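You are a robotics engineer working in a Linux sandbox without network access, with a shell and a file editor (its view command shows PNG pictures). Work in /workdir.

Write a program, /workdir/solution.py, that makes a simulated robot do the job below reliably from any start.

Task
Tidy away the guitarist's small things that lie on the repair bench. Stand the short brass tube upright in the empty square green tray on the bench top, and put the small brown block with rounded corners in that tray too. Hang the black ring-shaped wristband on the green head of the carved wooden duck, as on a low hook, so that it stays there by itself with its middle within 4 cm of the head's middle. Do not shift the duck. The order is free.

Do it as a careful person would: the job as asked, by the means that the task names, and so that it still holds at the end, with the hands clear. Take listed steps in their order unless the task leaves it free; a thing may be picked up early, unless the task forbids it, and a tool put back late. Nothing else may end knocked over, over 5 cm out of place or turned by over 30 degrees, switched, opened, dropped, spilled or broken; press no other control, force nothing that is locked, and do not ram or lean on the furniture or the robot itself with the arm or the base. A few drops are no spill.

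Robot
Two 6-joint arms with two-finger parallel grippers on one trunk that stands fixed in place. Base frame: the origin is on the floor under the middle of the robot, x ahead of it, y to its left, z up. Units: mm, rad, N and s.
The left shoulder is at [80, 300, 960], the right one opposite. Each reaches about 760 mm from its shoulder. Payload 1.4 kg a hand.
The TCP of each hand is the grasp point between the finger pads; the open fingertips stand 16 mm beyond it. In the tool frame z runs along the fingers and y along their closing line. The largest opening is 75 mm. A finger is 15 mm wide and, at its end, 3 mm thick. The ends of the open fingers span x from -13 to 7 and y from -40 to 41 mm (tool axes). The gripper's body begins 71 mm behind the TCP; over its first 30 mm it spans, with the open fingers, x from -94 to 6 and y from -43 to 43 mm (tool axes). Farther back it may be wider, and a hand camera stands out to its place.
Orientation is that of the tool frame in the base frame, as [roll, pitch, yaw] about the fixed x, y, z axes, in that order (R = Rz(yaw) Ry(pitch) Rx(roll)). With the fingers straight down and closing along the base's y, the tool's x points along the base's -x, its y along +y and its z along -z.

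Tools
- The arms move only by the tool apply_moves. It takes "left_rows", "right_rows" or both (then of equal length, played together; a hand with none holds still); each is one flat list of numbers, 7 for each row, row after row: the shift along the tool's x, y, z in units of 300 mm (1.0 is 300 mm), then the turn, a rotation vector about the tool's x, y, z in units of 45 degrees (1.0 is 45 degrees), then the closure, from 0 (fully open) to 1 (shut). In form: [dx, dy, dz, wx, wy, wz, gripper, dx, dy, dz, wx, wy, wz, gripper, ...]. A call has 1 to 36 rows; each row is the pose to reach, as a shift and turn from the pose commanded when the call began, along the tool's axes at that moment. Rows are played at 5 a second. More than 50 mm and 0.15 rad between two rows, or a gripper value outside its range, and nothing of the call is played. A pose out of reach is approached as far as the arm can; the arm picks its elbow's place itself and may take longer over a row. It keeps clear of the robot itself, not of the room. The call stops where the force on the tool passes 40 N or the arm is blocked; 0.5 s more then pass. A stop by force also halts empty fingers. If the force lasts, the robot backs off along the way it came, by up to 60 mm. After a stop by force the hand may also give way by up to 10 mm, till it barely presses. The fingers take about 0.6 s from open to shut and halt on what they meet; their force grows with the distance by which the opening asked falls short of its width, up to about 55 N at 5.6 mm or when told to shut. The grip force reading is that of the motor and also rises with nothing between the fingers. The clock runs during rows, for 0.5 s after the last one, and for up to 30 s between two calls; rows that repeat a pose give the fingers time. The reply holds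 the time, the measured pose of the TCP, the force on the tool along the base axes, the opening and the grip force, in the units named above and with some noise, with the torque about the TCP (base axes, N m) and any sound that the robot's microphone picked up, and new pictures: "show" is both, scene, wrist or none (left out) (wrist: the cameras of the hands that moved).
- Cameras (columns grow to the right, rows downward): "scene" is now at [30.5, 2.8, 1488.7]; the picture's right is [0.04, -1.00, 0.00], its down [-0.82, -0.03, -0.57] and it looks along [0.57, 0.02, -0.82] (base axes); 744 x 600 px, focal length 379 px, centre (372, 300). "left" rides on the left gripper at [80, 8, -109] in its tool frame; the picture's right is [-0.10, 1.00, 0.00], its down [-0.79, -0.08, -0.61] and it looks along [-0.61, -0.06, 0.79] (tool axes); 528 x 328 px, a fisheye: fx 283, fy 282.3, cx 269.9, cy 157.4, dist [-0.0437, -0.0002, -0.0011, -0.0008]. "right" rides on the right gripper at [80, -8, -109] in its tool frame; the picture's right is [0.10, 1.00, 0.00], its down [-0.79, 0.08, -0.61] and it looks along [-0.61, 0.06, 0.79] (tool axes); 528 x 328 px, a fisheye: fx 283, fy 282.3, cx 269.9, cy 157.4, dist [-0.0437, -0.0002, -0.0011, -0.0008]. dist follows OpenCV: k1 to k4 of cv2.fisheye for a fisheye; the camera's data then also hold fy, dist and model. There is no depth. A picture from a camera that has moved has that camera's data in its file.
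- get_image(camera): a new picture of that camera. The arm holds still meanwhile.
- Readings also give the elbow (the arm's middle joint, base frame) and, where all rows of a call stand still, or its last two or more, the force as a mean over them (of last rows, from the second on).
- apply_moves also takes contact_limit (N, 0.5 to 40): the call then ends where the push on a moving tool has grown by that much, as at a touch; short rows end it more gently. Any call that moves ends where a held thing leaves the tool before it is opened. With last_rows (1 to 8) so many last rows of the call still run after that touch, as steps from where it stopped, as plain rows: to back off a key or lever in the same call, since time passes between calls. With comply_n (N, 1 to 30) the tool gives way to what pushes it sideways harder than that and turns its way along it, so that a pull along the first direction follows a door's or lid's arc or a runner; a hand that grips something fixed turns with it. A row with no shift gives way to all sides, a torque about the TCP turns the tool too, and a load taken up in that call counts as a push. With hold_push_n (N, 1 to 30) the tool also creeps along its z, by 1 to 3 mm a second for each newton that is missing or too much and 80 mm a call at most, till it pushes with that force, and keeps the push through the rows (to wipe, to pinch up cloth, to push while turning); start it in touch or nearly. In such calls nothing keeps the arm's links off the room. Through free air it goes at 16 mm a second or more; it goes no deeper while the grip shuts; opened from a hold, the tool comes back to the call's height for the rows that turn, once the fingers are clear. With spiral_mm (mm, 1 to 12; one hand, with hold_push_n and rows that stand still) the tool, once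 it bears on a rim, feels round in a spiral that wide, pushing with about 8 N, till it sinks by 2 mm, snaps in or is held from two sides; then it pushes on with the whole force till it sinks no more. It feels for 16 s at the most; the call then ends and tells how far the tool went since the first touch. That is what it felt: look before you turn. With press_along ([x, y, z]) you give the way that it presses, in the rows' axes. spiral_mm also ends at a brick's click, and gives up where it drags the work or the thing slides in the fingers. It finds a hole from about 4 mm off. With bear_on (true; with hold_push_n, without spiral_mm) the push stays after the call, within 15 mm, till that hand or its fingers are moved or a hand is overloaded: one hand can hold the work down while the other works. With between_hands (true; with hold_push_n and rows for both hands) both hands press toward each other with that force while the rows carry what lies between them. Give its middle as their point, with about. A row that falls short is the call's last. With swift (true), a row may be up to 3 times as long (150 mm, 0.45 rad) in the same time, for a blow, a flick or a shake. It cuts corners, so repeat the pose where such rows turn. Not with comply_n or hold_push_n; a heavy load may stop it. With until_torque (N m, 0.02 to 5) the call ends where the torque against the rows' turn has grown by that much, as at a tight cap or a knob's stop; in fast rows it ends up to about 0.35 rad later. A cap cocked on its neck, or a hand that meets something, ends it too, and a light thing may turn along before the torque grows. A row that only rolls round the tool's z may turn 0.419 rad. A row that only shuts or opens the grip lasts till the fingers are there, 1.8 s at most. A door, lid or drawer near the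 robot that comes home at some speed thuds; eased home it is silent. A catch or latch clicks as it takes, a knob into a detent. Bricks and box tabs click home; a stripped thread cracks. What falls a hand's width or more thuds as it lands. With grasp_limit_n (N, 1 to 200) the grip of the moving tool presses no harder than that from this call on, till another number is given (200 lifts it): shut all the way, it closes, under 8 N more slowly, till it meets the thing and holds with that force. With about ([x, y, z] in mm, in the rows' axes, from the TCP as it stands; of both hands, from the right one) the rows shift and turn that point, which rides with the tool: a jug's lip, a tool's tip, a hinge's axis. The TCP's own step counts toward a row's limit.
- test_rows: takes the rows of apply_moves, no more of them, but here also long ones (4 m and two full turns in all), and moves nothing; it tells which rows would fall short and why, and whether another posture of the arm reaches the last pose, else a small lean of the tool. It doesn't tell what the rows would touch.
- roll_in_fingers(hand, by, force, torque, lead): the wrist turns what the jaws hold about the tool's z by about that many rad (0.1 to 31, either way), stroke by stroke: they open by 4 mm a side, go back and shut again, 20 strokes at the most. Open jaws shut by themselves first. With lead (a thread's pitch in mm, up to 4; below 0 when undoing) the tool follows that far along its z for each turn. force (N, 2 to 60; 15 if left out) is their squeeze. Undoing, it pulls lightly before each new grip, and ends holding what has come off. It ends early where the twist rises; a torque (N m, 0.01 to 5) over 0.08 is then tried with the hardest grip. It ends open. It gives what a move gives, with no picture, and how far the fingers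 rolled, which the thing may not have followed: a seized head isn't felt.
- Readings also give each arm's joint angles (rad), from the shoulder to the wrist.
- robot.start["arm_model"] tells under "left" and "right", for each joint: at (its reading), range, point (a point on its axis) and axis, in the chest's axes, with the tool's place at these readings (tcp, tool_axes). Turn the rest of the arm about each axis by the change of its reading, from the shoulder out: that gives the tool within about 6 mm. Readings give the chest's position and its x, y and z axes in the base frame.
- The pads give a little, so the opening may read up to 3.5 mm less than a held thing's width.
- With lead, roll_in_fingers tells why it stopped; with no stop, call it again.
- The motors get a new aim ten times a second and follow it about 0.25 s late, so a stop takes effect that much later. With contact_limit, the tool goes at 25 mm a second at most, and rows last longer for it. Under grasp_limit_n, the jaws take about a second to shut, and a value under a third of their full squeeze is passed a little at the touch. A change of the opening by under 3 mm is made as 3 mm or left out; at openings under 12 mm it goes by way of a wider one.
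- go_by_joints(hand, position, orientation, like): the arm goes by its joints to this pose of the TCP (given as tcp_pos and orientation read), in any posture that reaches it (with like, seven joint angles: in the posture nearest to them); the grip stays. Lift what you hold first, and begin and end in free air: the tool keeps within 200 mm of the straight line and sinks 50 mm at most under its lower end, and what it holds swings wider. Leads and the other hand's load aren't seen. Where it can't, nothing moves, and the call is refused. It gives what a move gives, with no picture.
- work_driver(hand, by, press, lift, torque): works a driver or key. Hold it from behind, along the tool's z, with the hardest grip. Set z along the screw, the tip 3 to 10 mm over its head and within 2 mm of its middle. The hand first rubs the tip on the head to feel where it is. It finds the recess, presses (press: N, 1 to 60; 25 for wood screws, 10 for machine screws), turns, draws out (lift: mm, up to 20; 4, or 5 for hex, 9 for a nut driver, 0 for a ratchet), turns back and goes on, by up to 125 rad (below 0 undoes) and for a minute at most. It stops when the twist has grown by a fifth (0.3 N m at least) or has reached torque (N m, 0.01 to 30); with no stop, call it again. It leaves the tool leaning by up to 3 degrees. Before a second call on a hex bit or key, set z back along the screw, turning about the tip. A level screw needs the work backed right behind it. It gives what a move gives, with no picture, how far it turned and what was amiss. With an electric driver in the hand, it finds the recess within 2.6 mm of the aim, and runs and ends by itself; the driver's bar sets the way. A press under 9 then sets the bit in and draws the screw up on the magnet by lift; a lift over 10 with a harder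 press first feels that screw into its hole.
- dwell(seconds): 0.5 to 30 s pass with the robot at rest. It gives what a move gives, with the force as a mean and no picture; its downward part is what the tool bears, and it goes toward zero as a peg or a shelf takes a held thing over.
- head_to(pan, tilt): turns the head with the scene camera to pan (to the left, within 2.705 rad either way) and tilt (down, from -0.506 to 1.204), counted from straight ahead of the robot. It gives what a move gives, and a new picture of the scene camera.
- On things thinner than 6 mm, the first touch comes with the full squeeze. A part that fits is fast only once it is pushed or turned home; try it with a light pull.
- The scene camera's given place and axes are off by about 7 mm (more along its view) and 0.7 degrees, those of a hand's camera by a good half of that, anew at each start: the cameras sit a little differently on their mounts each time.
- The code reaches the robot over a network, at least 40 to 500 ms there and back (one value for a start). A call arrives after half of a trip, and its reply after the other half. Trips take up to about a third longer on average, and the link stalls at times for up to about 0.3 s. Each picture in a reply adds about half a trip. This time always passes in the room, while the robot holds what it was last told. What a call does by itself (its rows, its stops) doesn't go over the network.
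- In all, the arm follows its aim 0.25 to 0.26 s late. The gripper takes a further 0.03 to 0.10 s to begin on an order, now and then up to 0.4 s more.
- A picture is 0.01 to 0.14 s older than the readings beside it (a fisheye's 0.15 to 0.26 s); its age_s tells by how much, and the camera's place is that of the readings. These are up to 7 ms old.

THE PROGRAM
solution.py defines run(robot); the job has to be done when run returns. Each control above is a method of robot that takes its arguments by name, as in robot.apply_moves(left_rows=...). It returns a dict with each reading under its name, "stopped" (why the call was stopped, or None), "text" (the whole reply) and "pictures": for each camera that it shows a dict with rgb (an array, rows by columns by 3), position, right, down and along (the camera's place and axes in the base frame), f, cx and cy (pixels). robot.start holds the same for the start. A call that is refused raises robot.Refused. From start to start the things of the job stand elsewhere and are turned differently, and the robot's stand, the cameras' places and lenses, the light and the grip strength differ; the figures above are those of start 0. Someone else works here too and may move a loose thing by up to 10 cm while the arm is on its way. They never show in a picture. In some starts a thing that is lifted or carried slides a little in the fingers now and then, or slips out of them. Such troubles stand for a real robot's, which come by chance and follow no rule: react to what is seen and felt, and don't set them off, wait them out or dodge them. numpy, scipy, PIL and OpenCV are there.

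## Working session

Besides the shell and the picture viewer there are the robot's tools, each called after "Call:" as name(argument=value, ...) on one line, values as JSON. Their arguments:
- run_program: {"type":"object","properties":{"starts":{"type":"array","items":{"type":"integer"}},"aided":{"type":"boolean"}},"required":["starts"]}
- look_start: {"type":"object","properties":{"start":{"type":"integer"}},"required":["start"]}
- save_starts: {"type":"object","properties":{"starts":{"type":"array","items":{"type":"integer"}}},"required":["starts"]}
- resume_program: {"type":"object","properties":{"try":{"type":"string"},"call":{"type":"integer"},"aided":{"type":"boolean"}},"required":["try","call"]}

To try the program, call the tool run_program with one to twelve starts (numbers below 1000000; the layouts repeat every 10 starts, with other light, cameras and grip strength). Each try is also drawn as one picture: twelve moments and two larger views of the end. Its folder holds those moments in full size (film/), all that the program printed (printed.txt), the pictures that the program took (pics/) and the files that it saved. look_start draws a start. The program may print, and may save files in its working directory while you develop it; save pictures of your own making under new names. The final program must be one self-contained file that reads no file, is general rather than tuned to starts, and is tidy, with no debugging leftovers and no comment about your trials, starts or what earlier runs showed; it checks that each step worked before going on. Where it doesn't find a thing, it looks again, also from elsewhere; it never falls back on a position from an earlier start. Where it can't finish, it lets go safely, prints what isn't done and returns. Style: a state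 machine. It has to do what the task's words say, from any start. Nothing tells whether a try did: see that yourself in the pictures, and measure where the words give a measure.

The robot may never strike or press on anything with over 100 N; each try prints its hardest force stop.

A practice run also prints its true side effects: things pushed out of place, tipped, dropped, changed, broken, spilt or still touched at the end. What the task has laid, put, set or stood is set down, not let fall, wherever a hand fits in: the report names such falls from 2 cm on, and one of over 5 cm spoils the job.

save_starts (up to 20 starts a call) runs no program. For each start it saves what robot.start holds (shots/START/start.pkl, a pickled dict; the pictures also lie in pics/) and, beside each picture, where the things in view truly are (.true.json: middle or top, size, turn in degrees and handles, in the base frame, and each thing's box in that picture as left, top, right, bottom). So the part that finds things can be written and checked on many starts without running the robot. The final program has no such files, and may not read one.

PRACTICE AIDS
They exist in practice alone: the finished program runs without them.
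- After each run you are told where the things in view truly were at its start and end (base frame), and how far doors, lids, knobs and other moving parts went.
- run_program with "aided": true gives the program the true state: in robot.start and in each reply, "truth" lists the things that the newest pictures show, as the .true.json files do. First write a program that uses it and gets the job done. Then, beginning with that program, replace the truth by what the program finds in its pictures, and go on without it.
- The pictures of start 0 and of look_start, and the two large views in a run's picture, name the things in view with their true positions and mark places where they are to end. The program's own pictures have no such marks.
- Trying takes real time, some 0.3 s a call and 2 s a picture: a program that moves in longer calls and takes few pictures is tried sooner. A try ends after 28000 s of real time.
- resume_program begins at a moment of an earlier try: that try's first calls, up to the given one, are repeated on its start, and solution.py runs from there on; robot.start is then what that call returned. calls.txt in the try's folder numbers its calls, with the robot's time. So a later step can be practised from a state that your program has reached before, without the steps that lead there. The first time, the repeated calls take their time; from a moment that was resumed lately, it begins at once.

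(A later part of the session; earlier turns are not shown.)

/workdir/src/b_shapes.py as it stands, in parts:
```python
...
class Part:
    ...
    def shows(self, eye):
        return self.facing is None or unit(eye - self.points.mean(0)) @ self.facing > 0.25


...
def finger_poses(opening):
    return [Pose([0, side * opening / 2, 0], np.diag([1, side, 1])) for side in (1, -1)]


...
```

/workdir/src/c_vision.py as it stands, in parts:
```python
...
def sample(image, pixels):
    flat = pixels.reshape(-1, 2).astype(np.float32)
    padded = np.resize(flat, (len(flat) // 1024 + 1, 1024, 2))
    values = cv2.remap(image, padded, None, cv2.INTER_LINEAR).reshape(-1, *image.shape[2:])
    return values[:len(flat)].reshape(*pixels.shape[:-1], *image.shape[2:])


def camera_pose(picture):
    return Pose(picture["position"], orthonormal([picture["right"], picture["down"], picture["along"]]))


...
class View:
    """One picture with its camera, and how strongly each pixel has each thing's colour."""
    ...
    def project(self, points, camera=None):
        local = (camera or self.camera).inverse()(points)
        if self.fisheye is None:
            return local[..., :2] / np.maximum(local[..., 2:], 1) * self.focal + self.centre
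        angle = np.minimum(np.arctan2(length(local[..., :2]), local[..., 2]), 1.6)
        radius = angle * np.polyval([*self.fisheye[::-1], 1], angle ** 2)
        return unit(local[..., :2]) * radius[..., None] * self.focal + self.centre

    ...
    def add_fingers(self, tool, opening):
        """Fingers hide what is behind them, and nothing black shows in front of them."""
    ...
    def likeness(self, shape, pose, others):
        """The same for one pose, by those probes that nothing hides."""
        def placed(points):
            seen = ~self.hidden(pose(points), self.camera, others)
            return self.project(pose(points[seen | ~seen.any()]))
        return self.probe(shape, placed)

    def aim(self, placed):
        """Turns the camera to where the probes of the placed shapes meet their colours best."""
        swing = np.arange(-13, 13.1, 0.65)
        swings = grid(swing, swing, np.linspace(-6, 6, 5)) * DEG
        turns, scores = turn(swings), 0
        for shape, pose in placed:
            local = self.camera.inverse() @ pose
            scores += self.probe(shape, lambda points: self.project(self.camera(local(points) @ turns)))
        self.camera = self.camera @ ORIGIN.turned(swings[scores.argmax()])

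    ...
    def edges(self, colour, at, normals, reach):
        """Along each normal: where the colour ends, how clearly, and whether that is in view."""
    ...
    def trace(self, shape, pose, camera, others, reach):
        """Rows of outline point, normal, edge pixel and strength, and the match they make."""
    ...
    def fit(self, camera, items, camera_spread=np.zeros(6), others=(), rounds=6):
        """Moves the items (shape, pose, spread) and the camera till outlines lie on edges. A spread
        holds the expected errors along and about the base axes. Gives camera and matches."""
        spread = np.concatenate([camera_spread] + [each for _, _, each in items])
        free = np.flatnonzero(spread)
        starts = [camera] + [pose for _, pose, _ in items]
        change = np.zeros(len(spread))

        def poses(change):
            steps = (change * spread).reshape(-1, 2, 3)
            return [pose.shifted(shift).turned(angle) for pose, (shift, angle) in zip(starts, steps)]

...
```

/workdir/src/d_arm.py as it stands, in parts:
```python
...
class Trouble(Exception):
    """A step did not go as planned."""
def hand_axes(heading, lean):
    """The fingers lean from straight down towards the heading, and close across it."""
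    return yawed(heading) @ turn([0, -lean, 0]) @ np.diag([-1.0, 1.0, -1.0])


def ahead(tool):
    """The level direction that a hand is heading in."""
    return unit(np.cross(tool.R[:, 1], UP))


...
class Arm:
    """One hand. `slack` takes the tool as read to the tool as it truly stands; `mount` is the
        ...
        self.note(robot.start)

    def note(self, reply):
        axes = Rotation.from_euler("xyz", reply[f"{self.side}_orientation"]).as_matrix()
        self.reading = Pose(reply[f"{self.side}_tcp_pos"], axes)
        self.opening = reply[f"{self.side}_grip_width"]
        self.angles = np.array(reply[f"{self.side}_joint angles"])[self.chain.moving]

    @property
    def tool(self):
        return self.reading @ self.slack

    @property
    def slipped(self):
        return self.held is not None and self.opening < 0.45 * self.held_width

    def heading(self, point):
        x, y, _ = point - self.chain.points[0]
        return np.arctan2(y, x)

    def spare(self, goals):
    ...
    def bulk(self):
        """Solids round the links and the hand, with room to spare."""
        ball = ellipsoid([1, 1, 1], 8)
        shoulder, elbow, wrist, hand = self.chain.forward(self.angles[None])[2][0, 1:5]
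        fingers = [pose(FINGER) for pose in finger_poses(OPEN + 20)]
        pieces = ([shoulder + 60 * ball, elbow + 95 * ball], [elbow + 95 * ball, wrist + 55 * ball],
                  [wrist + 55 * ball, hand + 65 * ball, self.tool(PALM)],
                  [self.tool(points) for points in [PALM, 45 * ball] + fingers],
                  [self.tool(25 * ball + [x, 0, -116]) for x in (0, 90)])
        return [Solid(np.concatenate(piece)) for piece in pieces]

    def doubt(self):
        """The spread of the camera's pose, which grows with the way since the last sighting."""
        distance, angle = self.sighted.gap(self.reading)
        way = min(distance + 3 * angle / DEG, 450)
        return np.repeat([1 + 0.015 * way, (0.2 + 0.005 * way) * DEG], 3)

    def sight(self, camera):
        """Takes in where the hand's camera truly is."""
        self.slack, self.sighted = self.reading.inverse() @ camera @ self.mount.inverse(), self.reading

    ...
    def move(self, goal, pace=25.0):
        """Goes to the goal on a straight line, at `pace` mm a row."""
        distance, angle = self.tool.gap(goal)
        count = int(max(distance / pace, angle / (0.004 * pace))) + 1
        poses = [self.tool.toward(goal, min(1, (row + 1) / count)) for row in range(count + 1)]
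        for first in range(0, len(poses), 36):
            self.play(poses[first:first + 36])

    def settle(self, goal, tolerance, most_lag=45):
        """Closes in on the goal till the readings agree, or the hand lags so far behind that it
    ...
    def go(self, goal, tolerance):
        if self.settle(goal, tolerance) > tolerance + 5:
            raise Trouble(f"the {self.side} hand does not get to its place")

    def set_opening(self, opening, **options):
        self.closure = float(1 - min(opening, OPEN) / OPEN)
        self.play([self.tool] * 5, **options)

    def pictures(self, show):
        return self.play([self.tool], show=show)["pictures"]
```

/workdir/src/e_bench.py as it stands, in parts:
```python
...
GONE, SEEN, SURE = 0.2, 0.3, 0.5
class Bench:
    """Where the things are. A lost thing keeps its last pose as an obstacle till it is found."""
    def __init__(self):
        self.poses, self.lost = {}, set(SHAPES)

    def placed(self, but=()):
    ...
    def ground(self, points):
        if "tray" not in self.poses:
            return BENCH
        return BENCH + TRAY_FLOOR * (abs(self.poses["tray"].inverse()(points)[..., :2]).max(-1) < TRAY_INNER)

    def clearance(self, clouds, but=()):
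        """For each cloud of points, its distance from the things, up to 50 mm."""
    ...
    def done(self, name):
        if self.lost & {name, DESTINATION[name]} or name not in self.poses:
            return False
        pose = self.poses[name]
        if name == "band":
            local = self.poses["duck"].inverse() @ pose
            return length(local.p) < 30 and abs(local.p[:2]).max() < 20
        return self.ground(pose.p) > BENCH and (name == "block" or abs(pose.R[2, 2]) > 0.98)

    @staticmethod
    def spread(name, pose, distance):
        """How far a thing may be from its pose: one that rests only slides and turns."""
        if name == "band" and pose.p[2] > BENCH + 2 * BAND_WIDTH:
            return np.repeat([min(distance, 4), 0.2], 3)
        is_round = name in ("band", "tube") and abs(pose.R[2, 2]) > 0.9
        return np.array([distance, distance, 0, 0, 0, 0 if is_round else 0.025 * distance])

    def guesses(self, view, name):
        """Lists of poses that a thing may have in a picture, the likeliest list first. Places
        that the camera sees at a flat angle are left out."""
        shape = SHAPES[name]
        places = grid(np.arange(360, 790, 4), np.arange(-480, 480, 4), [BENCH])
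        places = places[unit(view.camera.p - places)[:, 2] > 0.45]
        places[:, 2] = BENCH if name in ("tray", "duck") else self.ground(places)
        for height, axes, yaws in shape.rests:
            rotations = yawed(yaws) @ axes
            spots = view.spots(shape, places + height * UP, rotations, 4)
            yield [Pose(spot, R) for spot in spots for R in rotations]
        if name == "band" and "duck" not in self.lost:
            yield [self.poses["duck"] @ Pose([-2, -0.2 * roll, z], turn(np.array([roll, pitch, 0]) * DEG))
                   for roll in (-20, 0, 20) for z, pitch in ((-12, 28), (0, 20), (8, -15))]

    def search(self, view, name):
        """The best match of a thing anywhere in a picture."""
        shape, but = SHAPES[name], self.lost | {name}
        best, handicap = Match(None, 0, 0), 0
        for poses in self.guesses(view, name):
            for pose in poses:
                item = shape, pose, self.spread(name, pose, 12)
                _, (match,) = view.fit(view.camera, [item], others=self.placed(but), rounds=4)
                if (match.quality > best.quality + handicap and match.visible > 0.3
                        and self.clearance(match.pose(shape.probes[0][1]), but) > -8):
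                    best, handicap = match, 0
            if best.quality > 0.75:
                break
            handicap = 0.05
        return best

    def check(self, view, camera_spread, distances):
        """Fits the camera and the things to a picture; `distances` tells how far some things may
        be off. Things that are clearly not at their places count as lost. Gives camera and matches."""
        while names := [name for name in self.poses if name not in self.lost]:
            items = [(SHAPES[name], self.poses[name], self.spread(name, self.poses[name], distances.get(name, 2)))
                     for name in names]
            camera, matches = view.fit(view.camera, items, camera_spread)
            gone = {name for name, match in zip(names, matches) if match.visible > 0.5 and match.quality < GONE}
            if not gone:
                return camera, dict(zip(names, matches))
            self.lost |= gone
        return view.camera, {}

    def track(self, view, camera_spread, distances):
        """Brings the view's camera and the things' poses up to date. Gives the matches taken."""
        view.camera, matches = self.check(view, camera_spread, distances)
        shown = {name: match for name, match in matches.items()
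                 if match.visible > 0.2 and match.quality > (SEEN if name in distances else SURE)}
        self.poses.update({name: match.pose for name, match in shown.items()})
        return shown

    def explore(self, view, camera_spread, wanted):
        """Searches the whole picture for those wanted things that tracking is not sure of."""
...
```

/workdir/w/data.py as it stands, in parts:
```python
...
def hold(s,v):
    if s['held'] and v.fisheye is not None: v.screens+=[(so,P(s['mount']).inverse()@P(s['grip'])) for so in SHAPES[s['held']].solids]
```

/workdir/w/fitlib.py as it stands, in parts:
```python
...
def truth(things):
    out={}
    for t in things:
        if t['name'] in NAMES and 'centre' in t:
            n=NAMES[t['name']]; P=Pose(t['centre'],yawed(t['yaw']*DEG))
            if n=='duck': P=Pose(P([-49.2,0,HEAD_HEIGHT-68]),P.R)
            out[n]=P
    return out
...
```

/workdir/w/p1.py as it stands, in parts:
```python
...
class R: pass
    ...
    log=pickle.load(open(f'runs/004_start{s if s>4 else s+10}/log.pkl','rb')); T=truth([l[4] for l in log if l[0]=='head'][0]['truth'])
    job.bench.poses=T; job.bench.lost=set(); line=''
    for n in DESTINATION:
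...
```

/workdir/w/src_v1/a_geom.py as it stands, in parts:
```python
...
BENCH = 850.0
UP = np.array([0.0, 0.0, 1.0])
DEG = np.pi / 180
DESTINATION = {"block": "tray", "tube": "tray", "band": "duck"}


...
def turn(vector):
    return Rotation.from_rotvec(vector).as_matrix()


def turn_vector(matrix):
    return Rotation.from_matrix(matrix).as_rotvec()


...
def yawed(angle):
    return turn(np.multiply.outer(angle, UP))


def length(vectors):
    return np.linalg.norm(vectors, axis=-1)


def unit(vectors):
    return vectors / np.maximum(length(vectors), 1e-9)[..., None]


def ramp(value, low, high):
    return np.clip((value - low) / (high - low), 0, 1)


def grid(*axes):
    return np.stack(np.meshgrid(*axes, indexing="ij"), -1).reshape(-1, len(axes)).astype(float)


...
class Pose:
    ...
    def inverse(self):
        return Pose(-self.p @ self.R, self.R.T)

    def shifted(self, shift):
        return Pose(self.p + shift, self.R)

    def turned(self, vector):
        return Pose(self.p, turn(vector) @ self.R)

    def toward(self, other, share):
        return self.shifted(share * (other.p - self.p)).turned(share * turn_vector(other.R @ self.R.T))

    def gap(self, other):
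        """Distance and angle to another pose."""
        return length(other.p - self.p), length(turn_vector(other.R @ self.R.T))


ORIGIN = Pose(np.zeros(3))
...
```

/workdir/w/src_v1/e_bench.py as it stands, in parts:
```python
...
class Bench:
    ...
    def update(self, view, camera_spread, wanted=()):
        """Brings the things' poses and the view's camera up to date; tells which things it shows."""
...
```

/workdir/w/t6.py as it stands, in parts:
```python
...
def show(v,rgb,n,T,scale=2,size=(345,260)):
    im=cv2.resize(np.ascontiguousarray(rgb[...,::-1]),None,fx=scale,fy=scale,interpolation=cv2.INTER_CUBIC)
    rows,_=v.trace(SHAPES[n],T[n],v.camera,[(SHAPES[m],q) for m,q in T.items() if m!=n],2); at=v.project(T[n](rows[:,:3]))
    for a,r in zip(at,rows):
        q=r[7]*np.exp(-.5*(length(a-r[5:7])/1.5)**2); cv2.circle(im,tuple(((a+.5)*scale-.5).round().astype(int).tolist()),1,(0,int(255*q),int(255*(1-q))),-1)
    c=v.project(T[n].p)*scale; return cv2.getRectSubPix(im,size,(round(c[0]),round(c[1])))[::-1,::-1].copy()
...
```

```bash
cd /workdir && python3 - <<'E'
def sub(f,a,b):
    s=open(f).read(); assert a in s,(f,a); open(f,'w').write(s.replace(a,b))
f='src/e_bench.py'
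sub(f,'''        self.poses, self.lost = {}, set(SHAPES)
''','''        self.poses, self.lost, self.front = {}, set(SHAPES), None
''')
sub(f,'''    @staticmethod
    def spread(''','''    def find_front(self, view):
        """The top begins at the first row across it that is mostly wood."""
        rows = np.arange(320, 520, 6)
        wood = sample(view.colours["wood"], view.project(grid(rows, np.arange(-220, 220, 5), [BENCH])))
        self.front = rows[(wood.reshape(len(rows), -1).mean(1) > 0.6).argmax()]

    @staticmethod
    def spread(''')
sub(f,"np.arange(360, 790, 4)","np.arange(self.front, 790, 4)")
sub(f,'''                _, (match,) = view.fit(view.camera, [item], others=self.placed(but), rounds=4)
''','''                _, (match,) = view.fit(view.camera, [item], others=self.placed(but), rounds=4)
                match.quality *= ramp(view.likeness(shape, match.pose, self.placed(but)), 0.15, 0.45)
''')
f='src/d_arm.py'
sub(f,'''        fingers = [pose(FINGER) for pose in finger_poses(OPEN + 20)]
''','''        fingers = [pose(FINGER) for pose in finger_poses(OPEN + 20)]
''')
sub(f,"[PALM, 45 * ball] + fingers]","[PALM, 45 * ball, self.load, *fingers]]")
sub(f,'''    def heading(self, point):''','''    @property
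    def load(self):
        return self.grip(SHAPES[self.held].corners) if self.held else NOTHING

    def heading(self, point):''')
sub('src/a_geom.py','''DEG = np.pi / 180
''','''DEG = np.pi / 180
NOTHING = np.empty((0, 3))
''')
E
cat > src/f_plan.py <<'E'


# ---------------------------------------------------------------- planning

class Plan:
    """Tool poses to go through, the thing that they relate to, the width to hold, and the
    fingers' opening before or after the hold."""

    def __init__(self, stations, anchor, width, margin, risk, kind=None):
        self.stations, self.anchor, self.risk, self.kind = stations, anchor, risk, kind
        self.width, self.opening = width, min(OPEN, width + margin)


def between(stations, steps):
    return [a.toward(b, i / steps) for a, b in zip(stations, stations[1:]) for i in range(steps)] + stations[-1:]


def levelled(axes, up):
    """The axes turned the shortest way that makes their direction `up` point up."""
    now = axes @ up
    return turn(unit(np.cross(now, UP)) * np.arccos(np.clip(now[2], -1, 1))) @ axes


def nearest_axis(axes, direction):
    both = np.r_[axes, -axes]
    return both[(both @ direction).argmax()]


def lies(name, pose):
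    return name == "tube" and abs(pose.R[2, 2]) < 0.7


class Planner:
    """Tries many ways for a hand, and rates each by its nearness to things, to joint limits and
    to the ends of plans that have failed."""

    def __init__(self, bench, arms):
        self.bench, self.arms, self.failures = bench, arms, []

    def risks(self, arm, paths, opening, load=NOTHING, but=(), scale=6.0):
        """One number for each path of tool poses; infinite where it is blocked or out of reach."""
        spare = arm.spare([pose for path in paths for pose in path]).reshape(len(paths), -1).min(1)
        risks, fit = np.full(len(paths), np.inf), np.flatnonzero(spare > 0.02)
        if len(fit):
            hand = np.concatenate([HAND_BODY] + [pose(FINGER_EDGES) for pose in finger_poses(opening)])
            clouds = np.array([[pose(np.r_[hand, load]) for pose in paths[i]] for i in fit])
            room = self.bench.clearance(clouds, but).min(1)
            heights = clouds[:, :, :len(hand), 2].min(1) - BENCH
            body = heights[:, :len(HAND_BODY)].min(1)
            risk = np.exp(-room / scale) + 0.5 * np.exp(-body / 5) + 0.5 * np.exp(-spare[fit] / 0.08)
            risks[fit] = np.where((room > 1.5) & (body > 2) & (heights.min(1) > 0), risk, np.inf)
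        return risks

    def rated(self, arm, plans, load=NOTHING, but=()):
        """The plans that can be done, the safest first."""
        for opening in {plan.opening for plan in plans}:
            group = [plan for plan in plans if plan.opening == opening]
            paths = [between(plan.stations, 2) for plan in group]
            for plan, risk in zip(group, self.risks(arm, paths, opening, load, but)):
                plan.risk += risk
        plans = [plan for plan in plans if plan.risk < np.inf]
        for plan in plans:
            for distance, angle in map(plan.stations[-1].gap, self.failures):
                plan.risk += 0.3 * np.exp(-distance / 25 - angle / 0.3)
        return sorted(plans, key=lambda plan: plan.risk)

    def route(self, arm, goal):
        """Waypoints above the hand and above the goal. An empty hand goes high; a load stays low,
        as long as it is known where everything is."""
        def raised(pose):
            rises = np.unique(np.maximum(0, BENCH + np.arange(70, 191, 20) - pose.p[2]))
            across = yawed(arm.heading(pose.p))[:, 1]
            return [pose.shifted(rise * UP).turned(-0.15 * DEG * rise * across) for rise in rises]

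        routes = [[up, over] for up in raised(arm.tool) for over in raised(goal)]
        risks = self.risks(arm, [between(route, 20) for route in routes], arm.opening, arm.load, scale=12)
        if risks.min() == np.inf:
            raise Trouble(f"there is no free way for the {arm.side} hand")
        heights = np.array([(up.p[2] + over.p[2]) / 2 for up, over in routes])
        return routes[(risks + heights / (350 if arm.held and not self.bench.lost else -350)).argmin()]

    def holds(self, arm, name):
        """Ways to take a thing: its kind, heading, the point between the pads and the width there."""
        pose = self.bench.poses[name]
        headings = arm.heading(pose.p) + np.arange(-75, 76, 15) * DEG
        if name == "band":
            for heading in headings:
                for side in (-1, 1):
                    yield side, heading, pose.p + side * BAND_MIDDLE * yawed(heading)[:, 1], BAND_PINCH
        elif name == "tube" and not lies(name, pose):
            for heading in headings:
                yield 0, heading, pose.p + TUBE_HOLD * UP, 2 * TUBE_RADIUS
        else:
            for index, width in enumerate(np.ptp(SHAPES[name].corners, axis=0).round()):
                for side in (-1, 1) if abs(pose.R[2, index]) < 0.5 else ():
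                    forward = side * unit(np.cross(pose.R[:, index], UP))
                    offset = TUBE_HOLD if name == "tube" and index < 2 else 0
                    yield (index, side), np.arctan2(forward[1], forward[0]), pose.p + offset * forward, width

    def picks(self, arm, name):
        """The safest pick for each kind of hold and each lean of the hand. The duck, which must
        not be shifted, gets a wide berth."""
        plans, pose, duck = [], self.bench.poses[name], self.bench.poses.get("duck", ORIGIN)
        for kind, heading, point, width in self.holds(arm, name):
            for lean in range(-32 if lies(name, pose) else 0, 62, 4):
                axes = hand_axes(heading, lean * DEG)
                tips = (point + FINGER_EDGES @ axes.T)[:, 2].min()
                back = -axes[:, 2] * [1, 1, 0]
                tool = Pose(point + max(0, self.bench.ground(pose.p) + 1.5 - tips) * (UP + 0.8 * back), axes)
                stations = [tool.shifted(70 * UP + 45 * back), tool.shifted(25 * UP), tool]
                risk = 0.1 * (1 - np.cos(heading - arm.heading(point)))
                risk += 0.3 * ramp(-length(tool(PALM.mean(0)) - duck.p), -260, -100)
                plans += [Plan(stations, name, width, margin, risk, (kind, lean)) for margin in (30, 14)]
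        return list({plan.kind: plan for plan in self.rated(arm, plans)[::-1]}.values())

    def settings(self, arm, name, grip, up, spots, swings):
        """Tool poses that rest the held thing on the spots, with its direction `up` pointing up."""
        level = levelled(hand_axes(0, np.arctan2(-up[0], -up[2])), up)
        depth = (grip(SHAPES[name].corners) @ up).min()
        for spot in spots:
            for swing in swings:
                axes = yawed(arm.heading(spot) + swing * DEG) @ level
                yield Pose((spot - axes @ grip.p) * [1, 1, 0] + (self.bench.ground(spot) - depth) * UP, axes)

    def into_tray(self, arm, name, grip, width):
        """The first thing goes to the far side, which leaves the near side to the second."""
        tray, plans = self.bench.poses["tray"], []
        first = not any(self.bench.done(other) for other in ("block", "tube"))
        up = nearest_axis(grip.R.T[2:] if name == "tube" else grip.R.T, USUAL_UP)
        spots = tray(grid(*[[-30, -17, 0, 17, 30]] * 2, [0]))
        for tool in self.settings(arm, name, grip, up, spots, (-30, -15, 0, 15, 30)):
            stations = [tool.shifted(rise * UP) for rise in (TRAY_HEIGHT + 25, 12, 0)]
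            crowding = 0.006 * (40 - (tool(grip.p) - tray.p) @ ahead(tool)) if first else 0
            plans += [Plan(stations, "tray", width, margin, crowding + 1 / margin) for margin in (20, 10)]
        return self.rated(arm, plans, grip(SHAPES[name].corners), [name])

    def onto_duck(self, arm, name, grip, width):
        """The band is lowered along its axis, its back first, till its front meets the bill."""
        plans = []
        upright = grip if grip.R[:, 2] @ USUAL_UP > 0 else grip @ ORIGIN.turned([np.pi, 0, 0])
        across = np.arctan2(-upright.R[1, 0], upright.R[1, 1])
        for tilt in range(0, 27, 2):
            slope = self.bench.poses["duck"] @ Pose([0.5, 0, 0], turn([0, tilt * DEG, 0]))
            for swing in range(-45, 46, 15):
                hand = ORIGIN.turned((swing * DEG - across) * UP) @ upright.inverse()
                stations = [slope @ hand.shifted([0, 2.5 * np.sign(hand.p[1]), height])
                            for height in (46, 30, 12, 5 - 0.45 * tilt)]
                plans.append(Plan(stations, "duck", BAND_PINCH, 9, 0.015 * (26 - tilt)))
        return self.rated(arm, plans, but=[name])

    def onto_bench(self, arm, name, grip, width):
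        """A free place from which the arm nearest to the thing's destination can take it well."""
        destination = self.bench.poses.get(DESTINATION[name], arm.tool).p
        finisher = min(self.arms, key=lambda each: length(each.chain.points[0] - destination))
        up, plans = nearest_axis(grip.R.T, USUAL_UP), []
        spots = grid(range(self.bench.front + 45, 600, 40), range(-330, 340, 55), [BENCH])
        for tool in self.settings(arm, name, grip, up, spots, range(-90, 91, 30)):
            pose = tool @ grip
            spoke = (pose.p - finisher.chain.points[0]) * [1, 1, 0]
            awkward = ((length(spoke) - 420) / 200) ** 2 + lies(name, pose) * 2 * (unit(spoke) @ pose.R[:, 2]) ** 2
            awkward += np.exp(-self.bench.clearance(pose.p[None] + 20 * UP, [name]) / 25)
            if self.bench.ground(pose.p) == BENCH:
                plans.append(Plan([tool.shifted(rise * UP) for rise in (60, 12, 0)], None, width, 16, awkward))
        return self.rated(arm, plans, grip(SHAPES[name].corners), [name])

    def places(self, arm, name, grip, width, direct):
        method = self.onto_bench if not direct else self.onto_duck if name == "band" else self.into_tray
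        return method(arm, name, grip, width)

    def transfer(self, name, direct):
        """The pick that, with its best place, is the safest way to move a thing: risk, arm, pick."""
        best = np.inf, None, None
        picks = [(arm, pick) for arm in self.arms for pick in self.picks(arm, name)]
        for arm, pick in sorted(picks, key=lambda each: each[1].risk):
            if pick.risk < best[0] - 0.1:
                grip = pick.stations[-1].inverse() @ self.bench.poses[name]
                for place in self.places(arm, name, grip, pick.width, direct)[:1]:
                    best = min(best, (pick.risk + place.risk, arm, pick), key=lambda each: each[0])
        return best
E
cat > src/g_job.py <<'E'


# ---------------------------------------------------------------- the job

GRIP_FORCE = 30
HEAD_POSES = ((0.0, 0.9), (0.3, 0.8), (-0.3, 0.8))
SCENE_SPREAD = np.repeat([5, 0.5 * DEG], 3)
MOST_EFFORT = 150
UNDONE = {"block": "the block is not in the tray", "tube": "the tube does not stand in the tray",
          "band": "the wristband does not hang on the duck's head"}


class Job:
    """The state machine. Each state is a method that returns the next one. States and setbacks
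    count as effort; after too much of it, a held thing is put down and the job ends."""

    def __init__(self, robot):
        self.robot = robot
        self.arms = [Arm(robot, "right"), Arm(robot, "left")]
        self.bench = Bench()
        self.planner = Planner(self.bench, self.arms)
        self.arm, self.name, self.plan = self.arms[0], None, None
        self.trail, self.surveyed, self.effort = [], False, 0

    def run(self):
        state = self.survey
        while state and self.effort < MOST_EFFORT + 45:
            self.effort += 1
            try:
                state = state()
            except (Trouble, self.robot.Refused) as trouble:
                print(f"{state.__name__}: {trouble}")
                self.effort += 5
                state = self.recover if self.effort < MOST_EFFORT + 25 else self.abandon
        undone = [text for name, text in UNDONE.items() if not self.bench.done(name)]
        print("Not done: " + "; ".join(undone) if undone else "Done.")

    # ---- states

    def survey(self):
        """Looks over the bench with the head, and with the hands for what that does not show."""
        if self.arm.held and self.scan(HEAD_POSES[:1]):
            return self.carry
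        for arm in self.arms:
            self.park(arm)
        self.scan(HEAD_POSES)
        for arm, swing in [(arm, swing) for swing in (25, 0) for arm in self.arms]:
            if self.bench.lost and not arm.held:
                self.overlook(arm, swing)
                self.park(arm)
        self.surveyed = not self.arm.held
        return self.carry if self.arm.held else self.choose

    def choose(self):
        """Decides on the next thing and the hand for it; a detour by the bench is the last resort."""
        names = [name for name, destination in DESTINATION.items() if self.effort < MOST_EFFORT
                 and not self.bench.done(name) and not self.bench.lost & {name, destination}]
        if not self.surveyed and (self.bench.lost or not names):
            return self.survey
        for direct in (True, False):
            options = []
            for name in names:
                risk, arm, pick = self.planner.transfer(name, direct)
                options += [(risk + 0.15 * len(options), name, arm, pick)] if pick else []
                if risk < 0.9:
                    break
            if options:
                _, self.name, self.arm, self.plan = min(options, key=lambda each: each[0])
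                return self.approach
        return None if self.surveyed else self.survey

    def approach(self):
        self.surveyed = False
        for arm in self.arms:
            if arm is not self.arm:
                self.park(arm)
        if self.arm.mount is None:
            self.overlook(self.arm, 25)
            return self.choose
        self.arm.set_opening(self.plan.opening)
        return self.grasp if self.follow(self.plan) else self.choose

    def grasp(self):
        arm, width = self.arm, self.plan.width
        arm.set_opening(0, grasp_limit_n=GRIP_FORCE)
        if not max(1.5, width - 6) < arm.opening < width + 6:
            raise Trouble(f"the fingers closed to {arm.opening:.0f} mm on the {self.name}")
        arm.grip = arm.tool.inverse() @ self.bench.poses.pop(self.name)
        arm.grip.p[1] = np.sign(arm.grip.p[1]) * BAND_MIDDLE if self.name == "band" else 0
        arm.held, arm.held_width, self.trail = self.name, arm.opening, []
        return self.lift

    def lift(self):
        self.arm.go(self.arm.tool.shifted(30 * UP), 6)
        self.look()
        return self.carry

    def carry(self):
        """Takes the held thing to its destination or, failing that, to a free place."""
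        arm = self.arm
        direct = self.effort < MOST_EFFORT and DESTINATION[arm.held] not in self.bench.lost
        load = arm, arm.held, arm.grip, arm.held_width
        plans = (direct and self.planner.places(*load, True)) or self.planner.places(*load, False)
        if not plans:
            raise Trouble(f"there is no place for the {arm.held}")
        self.plan = plans[0]
        return self.release if self.follow(self.plan) else self.carry

    def release(self):
        arm, name = self.arm, self.arm.held
        pose = arm.tool @ arm.grip
        if self.plan.anchor != "duck":
            pose.R = levelled(pose.R, nearest_axis(np.eye(3), pose.R[2]))
            pose.p[2] += self.bench.ground(pose.p) - pose(SHAPES[name].corners)[:, 2].min()
        self.bench.poses[name], arm.held = pose, None
        arm.set_opening(self.plan.opening)
        self.withdraw()
        self.look(name)
        return self.choose

    def recover(self):
        """Takes the hand back into free air, and looks at the bench anew."""
        arm = self.arm
        if self.plan:
            self.planner.failures.append(self.plan.stations[-1])
        arm.note(self.robot.dwell(seconds=1))
        if arm.slipped:
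            self.bench.lost.add(arm.held)
            arm.held = None
        if not arm.held and arm.closure == 1:
            arm.set_opening(arm.opening + 14)
        self.withdraw()
        return self.survey

    def abandon(self):
        """The last resort: lowers a held thing till it rests on something, lets go and rises."""
        arm = self.arm
        if arm.held:
            arm.touch(arm.tool.shifted((BENCH - arm.tool(arm.load)[:, 2].min()) * UP))
            arm.held = None
            arm.set_opening(arm.opening + 14)
        arm.go(arm.tool.shifted(80 * UP), 7)

    # ---- looking

    def scene_view(self, picture):
        view = View(picture, camera_pose(picture))
        view.screens += [(solid, view.camera.inverse()) for arm in self.arms for solid in arm.bulk()]
        return view

    def scan(self, head_poses):
        """Turns the head till it has shown where everything is, and tells whether it has."""
        for pan, tilt in head_poses:
            view = self.scene_view(self.robot.head_to(pan=pan, tilt=tilt)["pictures"]["scene"])
            if self.bench.front is None:
                self.bench.find_front(view)
            self.bench.explore(view, SCENE_SPREAD, set(SHAPES) - {self.arm.held})
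            if not self.bench.lost:
                return True
        return False

    def overlook(self, arm, swing):
        """Looks over the bench from above. The first such look calibrates camera and arm."""
        heading = -arm.outward * swing * DEG
        position = (arm.chain.points[0] + 370 * yawed(heading)[:, 0]) * [1, 1, 0] + (BENCH + 205) * UP
        arm.set_opening(OPEN)
        self.travel(arm, Pose(position, hand_axes(heading, 28 * DEG)))
        picture, mount = arm.pictures("wrist")[arm.side], arm.mount
        view = View(picture, arm.tool @ mount if mount else camera_pose(picture))
        if mount is None:
            tips = OPEN_TIPS, arm.tool, np.zeros(6)
            view.camera, _ = view.fit(view.camera, [tips], np.repeat([4, 0.3 * DEG], 3), reach=20)
            mount = arm.tool.inverse() @ view.camera
        view.add_fingers(arm.tool, arm.opening)
        view.aim(self.bench.placed(self.bench.lost))
        if len(self.bench.track(view, np.repeat([10, 2 * DEG], 3), {})) < 2:
            raise Trouble(f"the {arm.side} hand's camera does not show the things")
        self.bench.explore(view, np.repeat([2, 0.4 * DEG], 3), set(self.bench.lost))
        arm.mount = mount
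        arm.sight(view.camera)

    def look(self, wanted=None):
        """Measures the held thing, the things on the bench and the hand's true pose, and checks
        with the head that nothing has been moved. Tells whether the wanted thing shows."""
        arm, lost = self.arm, set(self.bench.lost)
        pictures = arm.pictures("both")
        view = View(pictures[arm.side], arm.tool @ arm.mount)
        view.add_fingers(arm.tool, arm.opening)
        if arm.held:
            self.measure_grip(view)
        shown = self.bench.track(view, arm.doubt(), {wanted: 5})
        if shown:
            arm.sight(view.camera)
        self.bench.check(self.scene_view(pictures["scene"]), SCENE_SPREAD, dict.fromkeys(SHAPES, 4))
        if self.bench.lost - lost:
            raise Trouble(f"the {min(self.bench.lost - lost)} is not where it was")
        return wanted is None or wanted in shown

    def measure_grip(self, view):
        """Follows a tube or band that slides and turns between the pads."""
        arm, shape = self.arm, SHAPES[self.arm.held]
        others = [(each, arm.tool.inverse() @ pose) for each, pose in self.bench.placed(self.bench.lost)]

        def fitted(grip):
            return view.fit(arm.mount, [(shape, grip, np.array([3, 1, 3, 0.03, 0.1, 0.03]))], others=others)[1][0]

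        if arm.held != "block" and view.trace(shape, arm.grip, arm.mount, others, 2)[1].visible > 0.55:
            best = fitted(arm.grip)
            for x, z, angle in grid([-6, 6], [-6, 6], [-0.4, 0, 0.4]) if best.quality < SURE else ():
                match = fitted(Pose([x, 0, z], turn([0, angle, 0])) @ arm.grip)
                if match.quality > best.quality + 0.1 and match.visible > 0.45:
                    best = match
            if best.quality > SURE - 0.1:
                arm.grip = best.pose
        view.screens += [(solid, arm.mount.inverse() @ arm.grip) for solid in shape.solids]

    # ---- moving

    def fly_over(self, arm, goal):
        up, over = self.planner.route(arm, goal)
        arm.go(up, 7)
        arm.move(over)

    def travel(self, arm, goal):
        self.fly_over(arm, goal)
        arm.go(goal, 7)

    def park(self, arm):
        """Takes a hand out of the head's view; with a load it stays over the bench."""
        x, y, height = (self.bench.front + 50, 450, 110) if arm.held else (300, 400, 190)
        goal = Pose([x, arm.outward * y, BENCH + height], hand_axes(arm.outward * 22 * DEG, 20 * DEG))
        if arm.tool.gap(goal)[0] > 30:
            self.travel(arm, goal)

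    def follow(self, plan):
        """Goes through the stations with a look at each. They follow small changes of the anchor
        and the grip; after a large one the hand withdraws, and the answer is False."""
        def frames():
            return self.bench.poses.get(plan.anchor, ORIGIN), arm.grip if arm.held else ORIGIN

        def goal(station):
            (anchor_then, grip_then), (anchor_now, grip_now) = planned, frames()
            return anchor_now @ anchor_then.inverse() @ station @ grip_then @ grip_now.inverse()

        arm, first, last = self.arm, plan.stations[0], plan.stations[-1]
        planned = frames()
        self.fly_over(arm, first)
        if arm.tool.p[2] > first.p[2] + 30:
            self.look(plan.anchor)
        for station in plan.stations[:-1] if arm.held else plan.stations:
            for _ in range(3):
                arm.go(goal(station), 7 if station is first else 1.5)
                if not self.look(plan.anchor) and station is first:
                    self.bench.lost.add(plan.anchor)
                    raise Trouble(f"the hand's camera does not show the {plan.anchor}")
                distance, angle = station.gap(goal(station))
                if distance > 12 or angle > 8 * DEG:
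                    self.withdraw()
                    return False
                if station is first or arm.tool.gap(goal(station))[0] < 3.5:
                    break
            self.trail.append(arm.tool)
        if arm.held:
            arm.touch(goal(last).shifted(-UP))
        return True

    def withdraw(self):
        """Goes back the way that the hand came."""
        trail, self.trail = self.trail, []
        for pose in trail[::-1]:
            if pose.p[2] > self.arm.tool.p[2] + 20:
                self.arm.go(pose, 4.5)


def run(robot):
    Job(robot).run()
E
python3 - <<'E'
def sub(f,a,b):
    s=open(f).read(); assert a in s,(f,a); open(f,'w').write(s.replace(a,b))
f='/workdir/src/d_arm.py'
sub(f,'''    def set_opening(''','''    def touch(self, goal):
        self.settle(goal, 1.5, most_lag=15)

    def set_opening(''')
E
grep -n "doubts" src/c_vision.py
```

```text
232:        doubts = [(each[0] + camera_spread[0]) / length(pose.p - camera.p) + camera_spread[3] for _, pose, each in items]
233:        for reaches in np.geomspace(np.clip(1.2 * self.focal[0] * np.array(doubts), 4, 24), 2, rounds):
```

```bash
cd /workdir && ls -la src && grep -n "def touch\|def load\|NOTHING" src/*.py | head && grep -n "reach=20" src/*.py; sed -n 225,246p src/c_vision.py
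```

```text
total 76
drwxr-xr-x 2 agent agent  4096 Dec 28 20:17 .
drwxr-xr-x 8 agent agent  4096 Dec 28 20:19 ..
-rw-r--r-- 1 agent agent  3145 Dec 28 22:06 a_geom.py
-rw-r--r-- 1 agent agent  6016 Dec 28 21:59 b_shapes.py
-rw-r--r-- 1 agent agent 13223 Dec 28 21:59 c_vision.py
-rw-r--r-- 1 agent agent  7401 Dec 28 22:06 d_arm.py
-rw-r--r-- 1 agent agent  6350 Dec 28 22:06 e_bench.py
-rw-r--r-- 1 agent agent 10322 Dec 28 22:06 f_plan.py
-rw-r--r-- 1 agent agent 12226 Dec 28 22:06 g_job.py
src/a_geom.py:9:NOTHING = np.empty((0, 3))
src/d_arm.py:83:    def load(self):
src/d_arm.py:84:        return self.grip(SHAPES[self.held].corners) if self.held else NOTHING
src/d_arm.py:154:    def touch(self, goal):
src/f_plan.py:40:    def risks(self, arm, paths, opening, load=NOTHING, but=(), scale=6.0):
src/f_plan.py:54:    def rated(self, arm, plans, load=NOTHING, but=()):
src/g_job.py:172:            view.camera, _ = view.fit(view.camera, [tips], np.repeat([4, 0.3 * DEG], 3), reach=20)
                    for i, each in enumerate(placed)]

        def misses(change, tables):
            camera, *moved = poses(change)
            return np.concatenate([((self.project(pose(rows[:, :3]), camera) - rows[:, 5:7]) * rows[:, 3:5]).sum(1)
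                                   for pose, rows in zip(moved, tables)])

        doubts = [(each[0] + camera_spread[0]) / length(pose.p - camera.p) + camera_spread[3] for _, pose, each in items]
        for reaches in np.geomspace(np.clip(1.2 * self.focal[0] * np.array(doubts), 4, 24), 2, rounds):
            tables = [rows for rows, _ in traces(reaches)]
            reach = np.repeat(reaches, [len(rows) for rows in tables])
            strength = np.concatenate(tables)[:, 7]
            miss = misses(change, tables)
            slope = np.array([misses(change + step, tables) - miss
                              for step in 1e-3 * np.eye(len(change))[free]]) * 1e3
            for _ in range(2):
                weight = strength / (1 + (miss / (0.4 * reach)) ** 2) / (0.6 * reach) ** 2
                step = np.linalg.solve((slope * weight) @ slope.T + np.eye(len(free)),
                                       slope @ (weight * miss) + change[free])
                change[free] -= step
                miss = miss - step @ slope
        return poses(change)[0], [match for _, match in traces(reaches)]
```

```bash
cd /workdir && cat > w/sub.py <<'E'
def sub(f,a,b):
    f='/workdir/src/'+f if '/' not in f else f
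    s=open(f).read(); assert s.count(a)==1,(f,a,s.count(a)); open(f,'w').write(s.replace(a,b))
def between(f,a,b,new):
    f='/workdir/src/'+f if '/' not in f else f
    s=open(f).read(); i=s.index(a); j=s.index(b,i); open(f,'w').write(s[:i]+new+s[j:])
E
python3 - <<'E'
exec(open('/workdir/w/sub.py').read())
between('e_bench.py','    def check(','    def track(','''    def match(self, view, camera_spread, distances):
        """Fits the camera and the things to a picture; `distances` tells how far some things may
        be off. Gives camera and matches."""
        items = {name: (SHAPES[name], pose, self.spread(name, pose, distances.get(name, 2)))
                 for name, pose in self.poses.items() if name not in self.lost}
        if not items:
            return view.camera, {}
        camera, matches = view.fit(view.camera, list(items.values()), camera_spread)
        return camera, dict(zip(items, matches))

    def check(self, view, camera_spread, distances):
        """The same, but things that are clearly not at their places count as lost."""
        camera, matches = self.match(view, camera_spread, distances)
        gone = {name for name, match in matches.items() if match.visible > 0.5 and match.quality < GONE}
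        self.lost |= gone
        return self.check(view, camera_spread, distances) if gone else (camera, matches)

''')
sub('c_vision.py',"turns, scores = turn(swings), 0","turns, scores = turn(swings), np.zeros(len(swings))")
sub('c_vision.py','''        doubts = [(each[0] + camera_spread[0]) / length(pose.p - camera.p) + camera_spread[3] for _, pose, each in items]
        for reaches in np.geomspace(np.clip(1.2 * self.focal[0] * np.array(doubts), 4, 24), 2, rounds):
''','''        doubts = np.array([(each[0] + camera_spread[0]) / length(pose.p - camera.p) for _, pose, each in items])
        for reaches in np.geomspace(np.clip(1.2 * self.focal[0] * (doubts + camera_spread[3]), 4, 24), 2, rounds):
''')
between('g_job.py','    def overlook(','    def look(','''    def overlook(self, arm, swing):
        """Looks over the bench from above, and searches for lost things. The fingertips show how
        the camera sits, and the things how the hand stands. Tells whether enough of them show."""
        heading = -arm.outward * swing * DEG
        position = (arm.chain.points[0] + 370 * yawed(heading)[:, 0]) * [1, 1, 0] + (BENCH + 205) * UP
        arm.set_opening(OPEN)
        self.travel(arm, Pose(position, hand_axes(heading, 28 * DEG)))
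        picture, mount = arm.pictures("wrist")[arm.side], arm.mount
        view = View(picture, arm.tool @ mount if mount else camera_pose(picture))
        if mount is None:
            view.camera, _ = view.fit(view.camera, [(OPEN_TIPS, arm.tool, np.zeros(6))], spread_of(6, 0.3))
            mount = arm.tool.inverse() @ view.camera
        view.add_fingers(arm.tool, arm.opening)
        view.aim(self.bench.placed(self.bench.lost))
        view.camera, matches = self.bench.match(view, spread_of(10, 2), {})
        if sum(match.quality > SEEN for match in matches.values()) < (1 if arm.mount else 2):
            return False
        self.bench.explore(view, spread_of(5, 1), set(self.bench.lost))
        arm.mount = mount
        arm.sight(view.camera)
        return True

''')
sub('g_job.py','''            self.overlook(self.arm, 25)
            return self.choose
''','''            if not any(self.overlook(self.arm, swing) for swing in SWINGS):
                raise Trouble(f"the {self.arm.side} hand's camera does not show the things")
            return self.choose
''')
sub('g_job.py',"for swing in (25, 0) for arm","for swing in SWINGS for arm")
sub('g_job.py',"SCENE_SPREAD = np.repeat([5, 0.5 * DEG], 3)","SWINGS = (25, 0, 45)\nSCENE_SPREAD = spread_of(5, 0.5)")
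sub('d_arm.py',"return np.repeat([1 + 0.015 * way, (0.2 + 0.005 * way) * DEG], 3)","return spread_of(1 + 0.015 * way, 0.2 + 0.005 * way)")
sub('e_bench.py',"return np.repeat([min(distance, 4), 0.2], 3)","return spread_of(min(distance, 4), 11)")
sub('c_vision.py','''def camera_pose(picture):''','''def spread_of(distance, degrees):
    """The expected errors of a pose, along and about the three axes."""
    return np.repeat([distance, degrees * DEG], 3)


def camera_pose(picture):''')
sub('c_vision.py','''        """Moves the items (shape, pose, spread) and the camera till outlines lie on edges. A spread
        holds the expected errors along and about the base axes. Gives camera and matches."""''','''        """Moves the items (shape, pose, spread) and the camera till outlines lie on edges. Gives
        camera and matches."""''')
E
cat > w/log.py <<'E'
# development logging wrapper
import pickle,time,traceback
np.set_printoptions(precision=1,suppress=True,linewidth=200)
LIMIT=globals().get('LIMIT',700)
LOG=open('log.txt','w'); CALLS=open('moves.txt','w'); SNAP=[]; LAST={'t':0,'truth':[],'n':0}
def say(*a): print(f"{LAST['t']:5.0f}",*a,file=LOG,flush=True)
class Spy:
    def __init__(s,r): s._r=r; s.start=r.start; s.Refused=r.Refused; s.n=0
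    def __getattr__(s,k):
        f=getattr(s._r,k)
        def g(**kw):
            rep=f(**kw); s.n+=1; LAST['t']=rep.get('time_s',0); LAST['n']=s.n; LAST['rep']=rep
            if rep.get('pictures'): LAST['truth']=rep.get('truth',[])
            if rep.get('stopped'): say('STOP',f'c{s.n}',rep['stopped'])
            for side in ('left','right'):
                if side+'_rows' in kw:
                    r=np.reshape(kw[side+'_rows'],(-1,7)); R=Rotation.from_euler('xyz',rep[side+'_orientation']).as_matrix()
                    print(s.n,f"{LAST['t']:.0f}",side[0],len(r),'cmd',R@r[-1,:3]*300,'at',rep[side+'_tcp_pos'],'F',rep[side+'_ft_force'],'w',rep[side+'_grip_width'],file=CALLS,flush=True)
            for l in rep['text'].split('\n'):
                if 'sound' in l or 'heard' in l: say('SOUND',f'c{s.n}',l)
            return rep
        return g
def flat(p): return None if p is None else (p.p.copy(),p.R.copy())
def tru(n):
    for t in LAST['truth']:
        if NAMES.get(t['name'])==n and 'centre' in t: return t
_vi=View.__init__; _match=Bench.match; _mg=Job.measure_grip; _search=Bench.search; DEPTH=[0]
def vi(s,picture,camera): _vi(s,picture,camera); s.pic=picture
def match(s,*a):
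    r=_match(s,*a); LAST['m']=r[1]; LAST['cam']=r[0]
    for n,m in r[1].items():
        if m.visible>.5 and m.quality<GONE: say(f'    gone {n} {m.quality:.2f}/{m.visible:.1f}')
    return r
def search(s,view,name):
    m=_search(s,view,name); say(f'    search {name} {m.quality:.2f}/{m.visible:.1f}','' if m.pose is None else f'{m.pose.p} up{m.pose.R[2]}'); return m
def spy(name):
    f=getattr(Bench,name)
    def g(s,view,spread,wanted):
        if DEPTH[0]: return f(s,view,spread,wanted)
        j=LAST['job']; a=LAST.get('arm',j.arm); c0=view.camera; t0=time.process_time(); scene=view.fisheye is None
        SNAP.append(dict(kind=name,pic=view.pic,camera=flat(c0),spread=spread,wanted=list(wanted),poses={n:flat(p) for n,p in s.poses.items()},lost=set(s.lost),opening=a.opening,mount=flat(a.mount),tool=flat(a.tool),held=a.held,grip=flat(a.grip),truth=LAST['truth'],call=LAST['n'],
            screens=[(so.normals,so.offsets,flat(p)) for so,p in view.screens] if scene else []))
        DEPTH[0]=1
        try: r=f(s,view,spread,wanted)
        finally: DEPTH[0]=0
        T=truth(LAST['truth']); c1=LAST['cam']; SNAP[-1].update(after={n:flat(p) for n,p in s.poses.items()},camera_after=flat(c1))
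        w=[n for n in wanted if n in s.poses][:1] if len(wanted)==1 else []
        say(f"  {'watch' if name=='check' else 'scene' if scene else 'look'}#{len(SNAP)-1} c{LAST['n']}",'' if scene else f'd{c1.p-c0.p} {length(turn_vector(c1.R@c0.R.T))/DEG:.1f}',
            ' '.join(f"{n}:{m.quality:.2f}/{m.visible:.1f}" for n,m in LAST['m'].items() if m.visible>.15),'LOST '+','.join(s.lost) if s.lost else '',
            *[f'{n}@{s.poses[n].p}'+(f' e{s.poses[n].p-T[n].p}' if n in T else '') for n in w],f'{time.process_time()-t0:.1f}s'); return r
    setattr(Bench,name,g)
for _n in ('check','track','explore'): spy(_n)
def mg(s,view):
    arm=s.arm; g=arm.grip; _mg(s,view); sc=view.screens; view.screens=sc[:3]
    m=view.trace(SHAPES[arm.held],arm.grip,arm.mount,[(e,arm.tool.inverse()@p) for e,p in s.bench.placed()],2)[1]; W=arm.tool@arm.grip; t=tru(arm.held); view.screens=sc
    say('    grip',arm.grip.p,'SAME' if g is arm.grip else f'd{arm.grip.p-g.p} {turn_vector(arm.grip.R@g.R.T)/DEG}',f'q{m.quality:.2f}/{m.visible:.1f} w{arm.opening} at',W.p,f'tilt{np.arccos(min(1,abs(W.R[2,2])))/DEG:.0f}',(t['centre'],t['tilt']) if t else '')
_ov=Job.overlook
def ov(s,arm,swing):
    LAST['arm']=arm
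    try: r=_ov(s,arm,swing)
    finally: del LAST['arm']
    say('  overlook',arm.side,swing,r,'slack',arm.slack.p,turn_vector(arm.slack.R)/DEG,'mount',arm.mount and arm.mount.p); return r
View.__init__=vi; Bench.match=match; Bench.search=search; Job.measure_grip=mg; Job.overlook=ov
def wrap(name):
    f=getattr(Job,name)
    def g(s):
        if LAST['t']>LIMIT: say('CUT'); return None
        t0=time.process_time(); say(name.upper(),f"c{LAST.get('n')}")
        try: r=f(s)
        except Exception as e: say('  TROUBLE',repr(e)); raise
        p=s.plan
        if name in('choose','carry') and p and r and r.__name__!='survey':
            t=p.stations[-1]; say(f'  plan {s.name} {s.arm.side} {p.anchor} risk {p.risk:.2f} open {p.opening:.0f} at',t.p,f'lean {np.arctan2(t.R[:,2]@ahead(t),-t.R[2,2])/DEG:.0f} head {np.arctan2(*ahead(t)[1::-1])/DEG:.0f} {time.process_time()-t0:.1f}s', 'err' if name=='carry' else '', s.arm.tool.p-t.p if name=='carry' else '')
        return r
    g.__name__=name; setattr(Job,name,g)
for _n in ('survey','choose','approach','grasp','lift','carry','release','recover','abandon'): wrap(_n)
def run(robot):
    job=Job(Spy(robot)); LAST['job']=job
    try: job.run()
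    except Exception: say(traceback.format_exc()); raise
    finally:
        say('END',f'effort {job.effort}',{n:bool(job.bench.done(n)) for n in DESTINATION},[(n,tru(n)['centre'],tru(n)['tilt']) for n in SHAPES if tru(n)]); pickle.dump(SNAP,open('snap.pkl','wb'))
E
cat > w/t12.py <<'E'
# mount fit with the current code against the logged mounts
exec(open('/workdir/w/data.py').read())
for d in sorted(glob.glob('runs/012*')):
    S=load(d)
    for i,s in enumerate(S):
        if s['pic'].get('dist') is not None and s['mount'] is None and i+1<len(S):
            v=View(s['pic'],camera_pose(s['pic'])); tool=P(s['tool'])
            old=[x for x in S[i+1:] if x['mount'] is not None][0]['mount']
            if abs(length(tool.p-v.camera.p)-135)>10: continue
            c,(m,)=v.fit(v.camera,[(OPEN_TIPS,tool,np.zeros(6))],spread_of(6,.3)); M=tool.inverse()@c
            print(d[-2:],i,M.p,M.p-old[0],f'{length(turn_vector(M.R@old[1].T))/DEG:.2f} q{m.quality:.2f}')
E
python3 w/t12.py; sed -i 's/job.bench.lost=set();/job.bench.lost=set(); job.bench.front=422;/' w/p1.py; python3 w/p1.py
```

```text
20 1 [  85.7   -6.5 -105.9] [0.2 0.  0.1] 0.04 q0.53
20 21 [  81.     7.  -107.5] [-0.  0.  0.] 0.02 q0.56
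21 1 [  81.5   -5.7 -108.5] [0.  0.1 0. ] 0.02 q0.57
21 12 [  79.9    8.3 -110.1] [ 0. -0. -0.] 0.04 q0.42
22 1 [  81.9   -6.4 -113.1] [-0.   0.2 -0. ] 0.06 q0.57
23 1 [  85.2   -7.2 -113.1] [ 0.1 -0.   0.2] 0.06 q0.47
23 15 [  78.5    6.2 -104.4] [-6.5 13.4  8.9] 11.21 q0.49
24 1 [  78.7   -9.9 -108.4] [ 0. -0. -0.] 0.02 q0.57
25 1 [  77.8   -5.1 -110.2] [-0.1  0.  -0. ] 0.04 q0.58
26 1 [  77.8   -8.4 -112.3] [-0.   0.  -0.1] 0.04 q0.57
27 1 [  77.3   -6.6 -108.8] [-0.  0.  0.] 0.01 q0.56
27 14 [  77.3    8.6 -109.4] [-0.1  0.1 -0.1] 0.06 q0.57
28 1 [  76.2   -8.5 -104.4] [ 0.  -0.1  0.1] 0.09 q0.50
28 11 [  83.9   12.1 -108.5] [0.1 0.1 0.2] 0.06 q0.51
29 1 [  78.1   -5.1 -109.2] [ 0.  0. -0.] 0.03 q0.54
29 39 [  76.7    3.7 -106.7] [-0. -0. -0.] 0.03 q0.49
0 block r 0.13+0.37 ((1, -1), 36) h-44 o65/45 [17.  0.] t0 4.3s| tube r 0.15+0.40 (0, 48) h22 o55/45 [-30. -17.] t0 1.5s| band l 0.33+0.63 (-1, 40) h-33 o34/13 [ 1. -2.] t10 2.4s| 
1 block NONE | tube r 0.08+0.23 (0, 48) h30 o55/45 [17.  0.] t0 2.9s| band l 0.29+0.59 (-1, 40) h-14 o34/13 [ 0. -2.] t12 2.4s| 
2 block r 0.09+0.41 ((1, 1), 40) h57 o65/45 [17.  0.] t0 4.8s| tube r 0.11+0.46 (0, 52) h25 o55/45 [-30.  17.] t0 1.4s| band l 0.29+0.59 (-1, 40) h-14 o34/13 [ 0. -2.] t12 2.4s| 
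3 block r 0.09+0.42 ((1, 1), 40) h-3 o65/55 [17.  0.] t0 4.9s| tube r 0.32+0.39 (0, 48) h7 o39/45 [-30.   0.] t0 1.6s| band l 0.32+0.50 (-1, 44) h5 o34/13 [-1. -2.] t20 2.3s| 
4 block r 0.19+0.41 ((1, -1), 40) h103 o65/45 [17.  0.] t0 5.3s| tube r 0.10+0.31 (0, 36) h40 o55/45 [-30.  17.] t0 2.5s| band l 0.29+0.59 (-1, 40) h-14 o34/13 [ 0. -2.] t12 2.4s| 
5 block r 0.14+0.33 ((1, -1), 32) h82 o65/55 [17.  0.] t0 4.7s| tube r 0.19+0.27 (0, 28) h52 o55/45 [-30.   0.] t0 3.6s| band l 0.32+0.40 (-1, 44) h-2 o34/13 [-2. -2.] t24 2.8s| 
6 block r 0.14+0.48 ((0, -1), 40) h53 o75/60 [30.  0.] t0 4.1s| tube r 0.08+0.16 (0, 44) h25 o55/45 [-17.   0.] t0 2.4s| band l 0.29+0.59 (-1, 40) h-14 o34/13 [ 0. -2.] t12 2.4s| 
7 block r 0.11+0.33 ((1, 1), 32) h-20 o65/55 [17.  0.] t0 4.7s| tube r 0.15+0.27 (0, 28) h35 o55/45 [-30.   0.] t0 3.6s| band l 0.32+0.40 (-1, 44) h-2 o34/13 [-2. -2.] t24 2.9s| 
8 block r 0.27+0.42 ((1, 1), 40) h7 o65/55 [17.  0.] t0 3.4s| tube r 0.10+0.36 (0, 36) h49 o55/45 [-30.   0.] t0 2.9s| band l 0.32+0.50 (-1, 44) h5 o34/13 [-1. -2.] t20 2.1s| 
9 block r 0.09+0.41 ((1, -1), 40) h-5 o65/45 [17.  0.] t0 4.6s| tube r 0.10+0.31 (0, 36) h45 o55/45 [-30.  17.] t0 2.7s| band l 0.29+0.59 (-1, 40) h-14 o34/13 [ 0. -2.] t12 2.3s| 
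```

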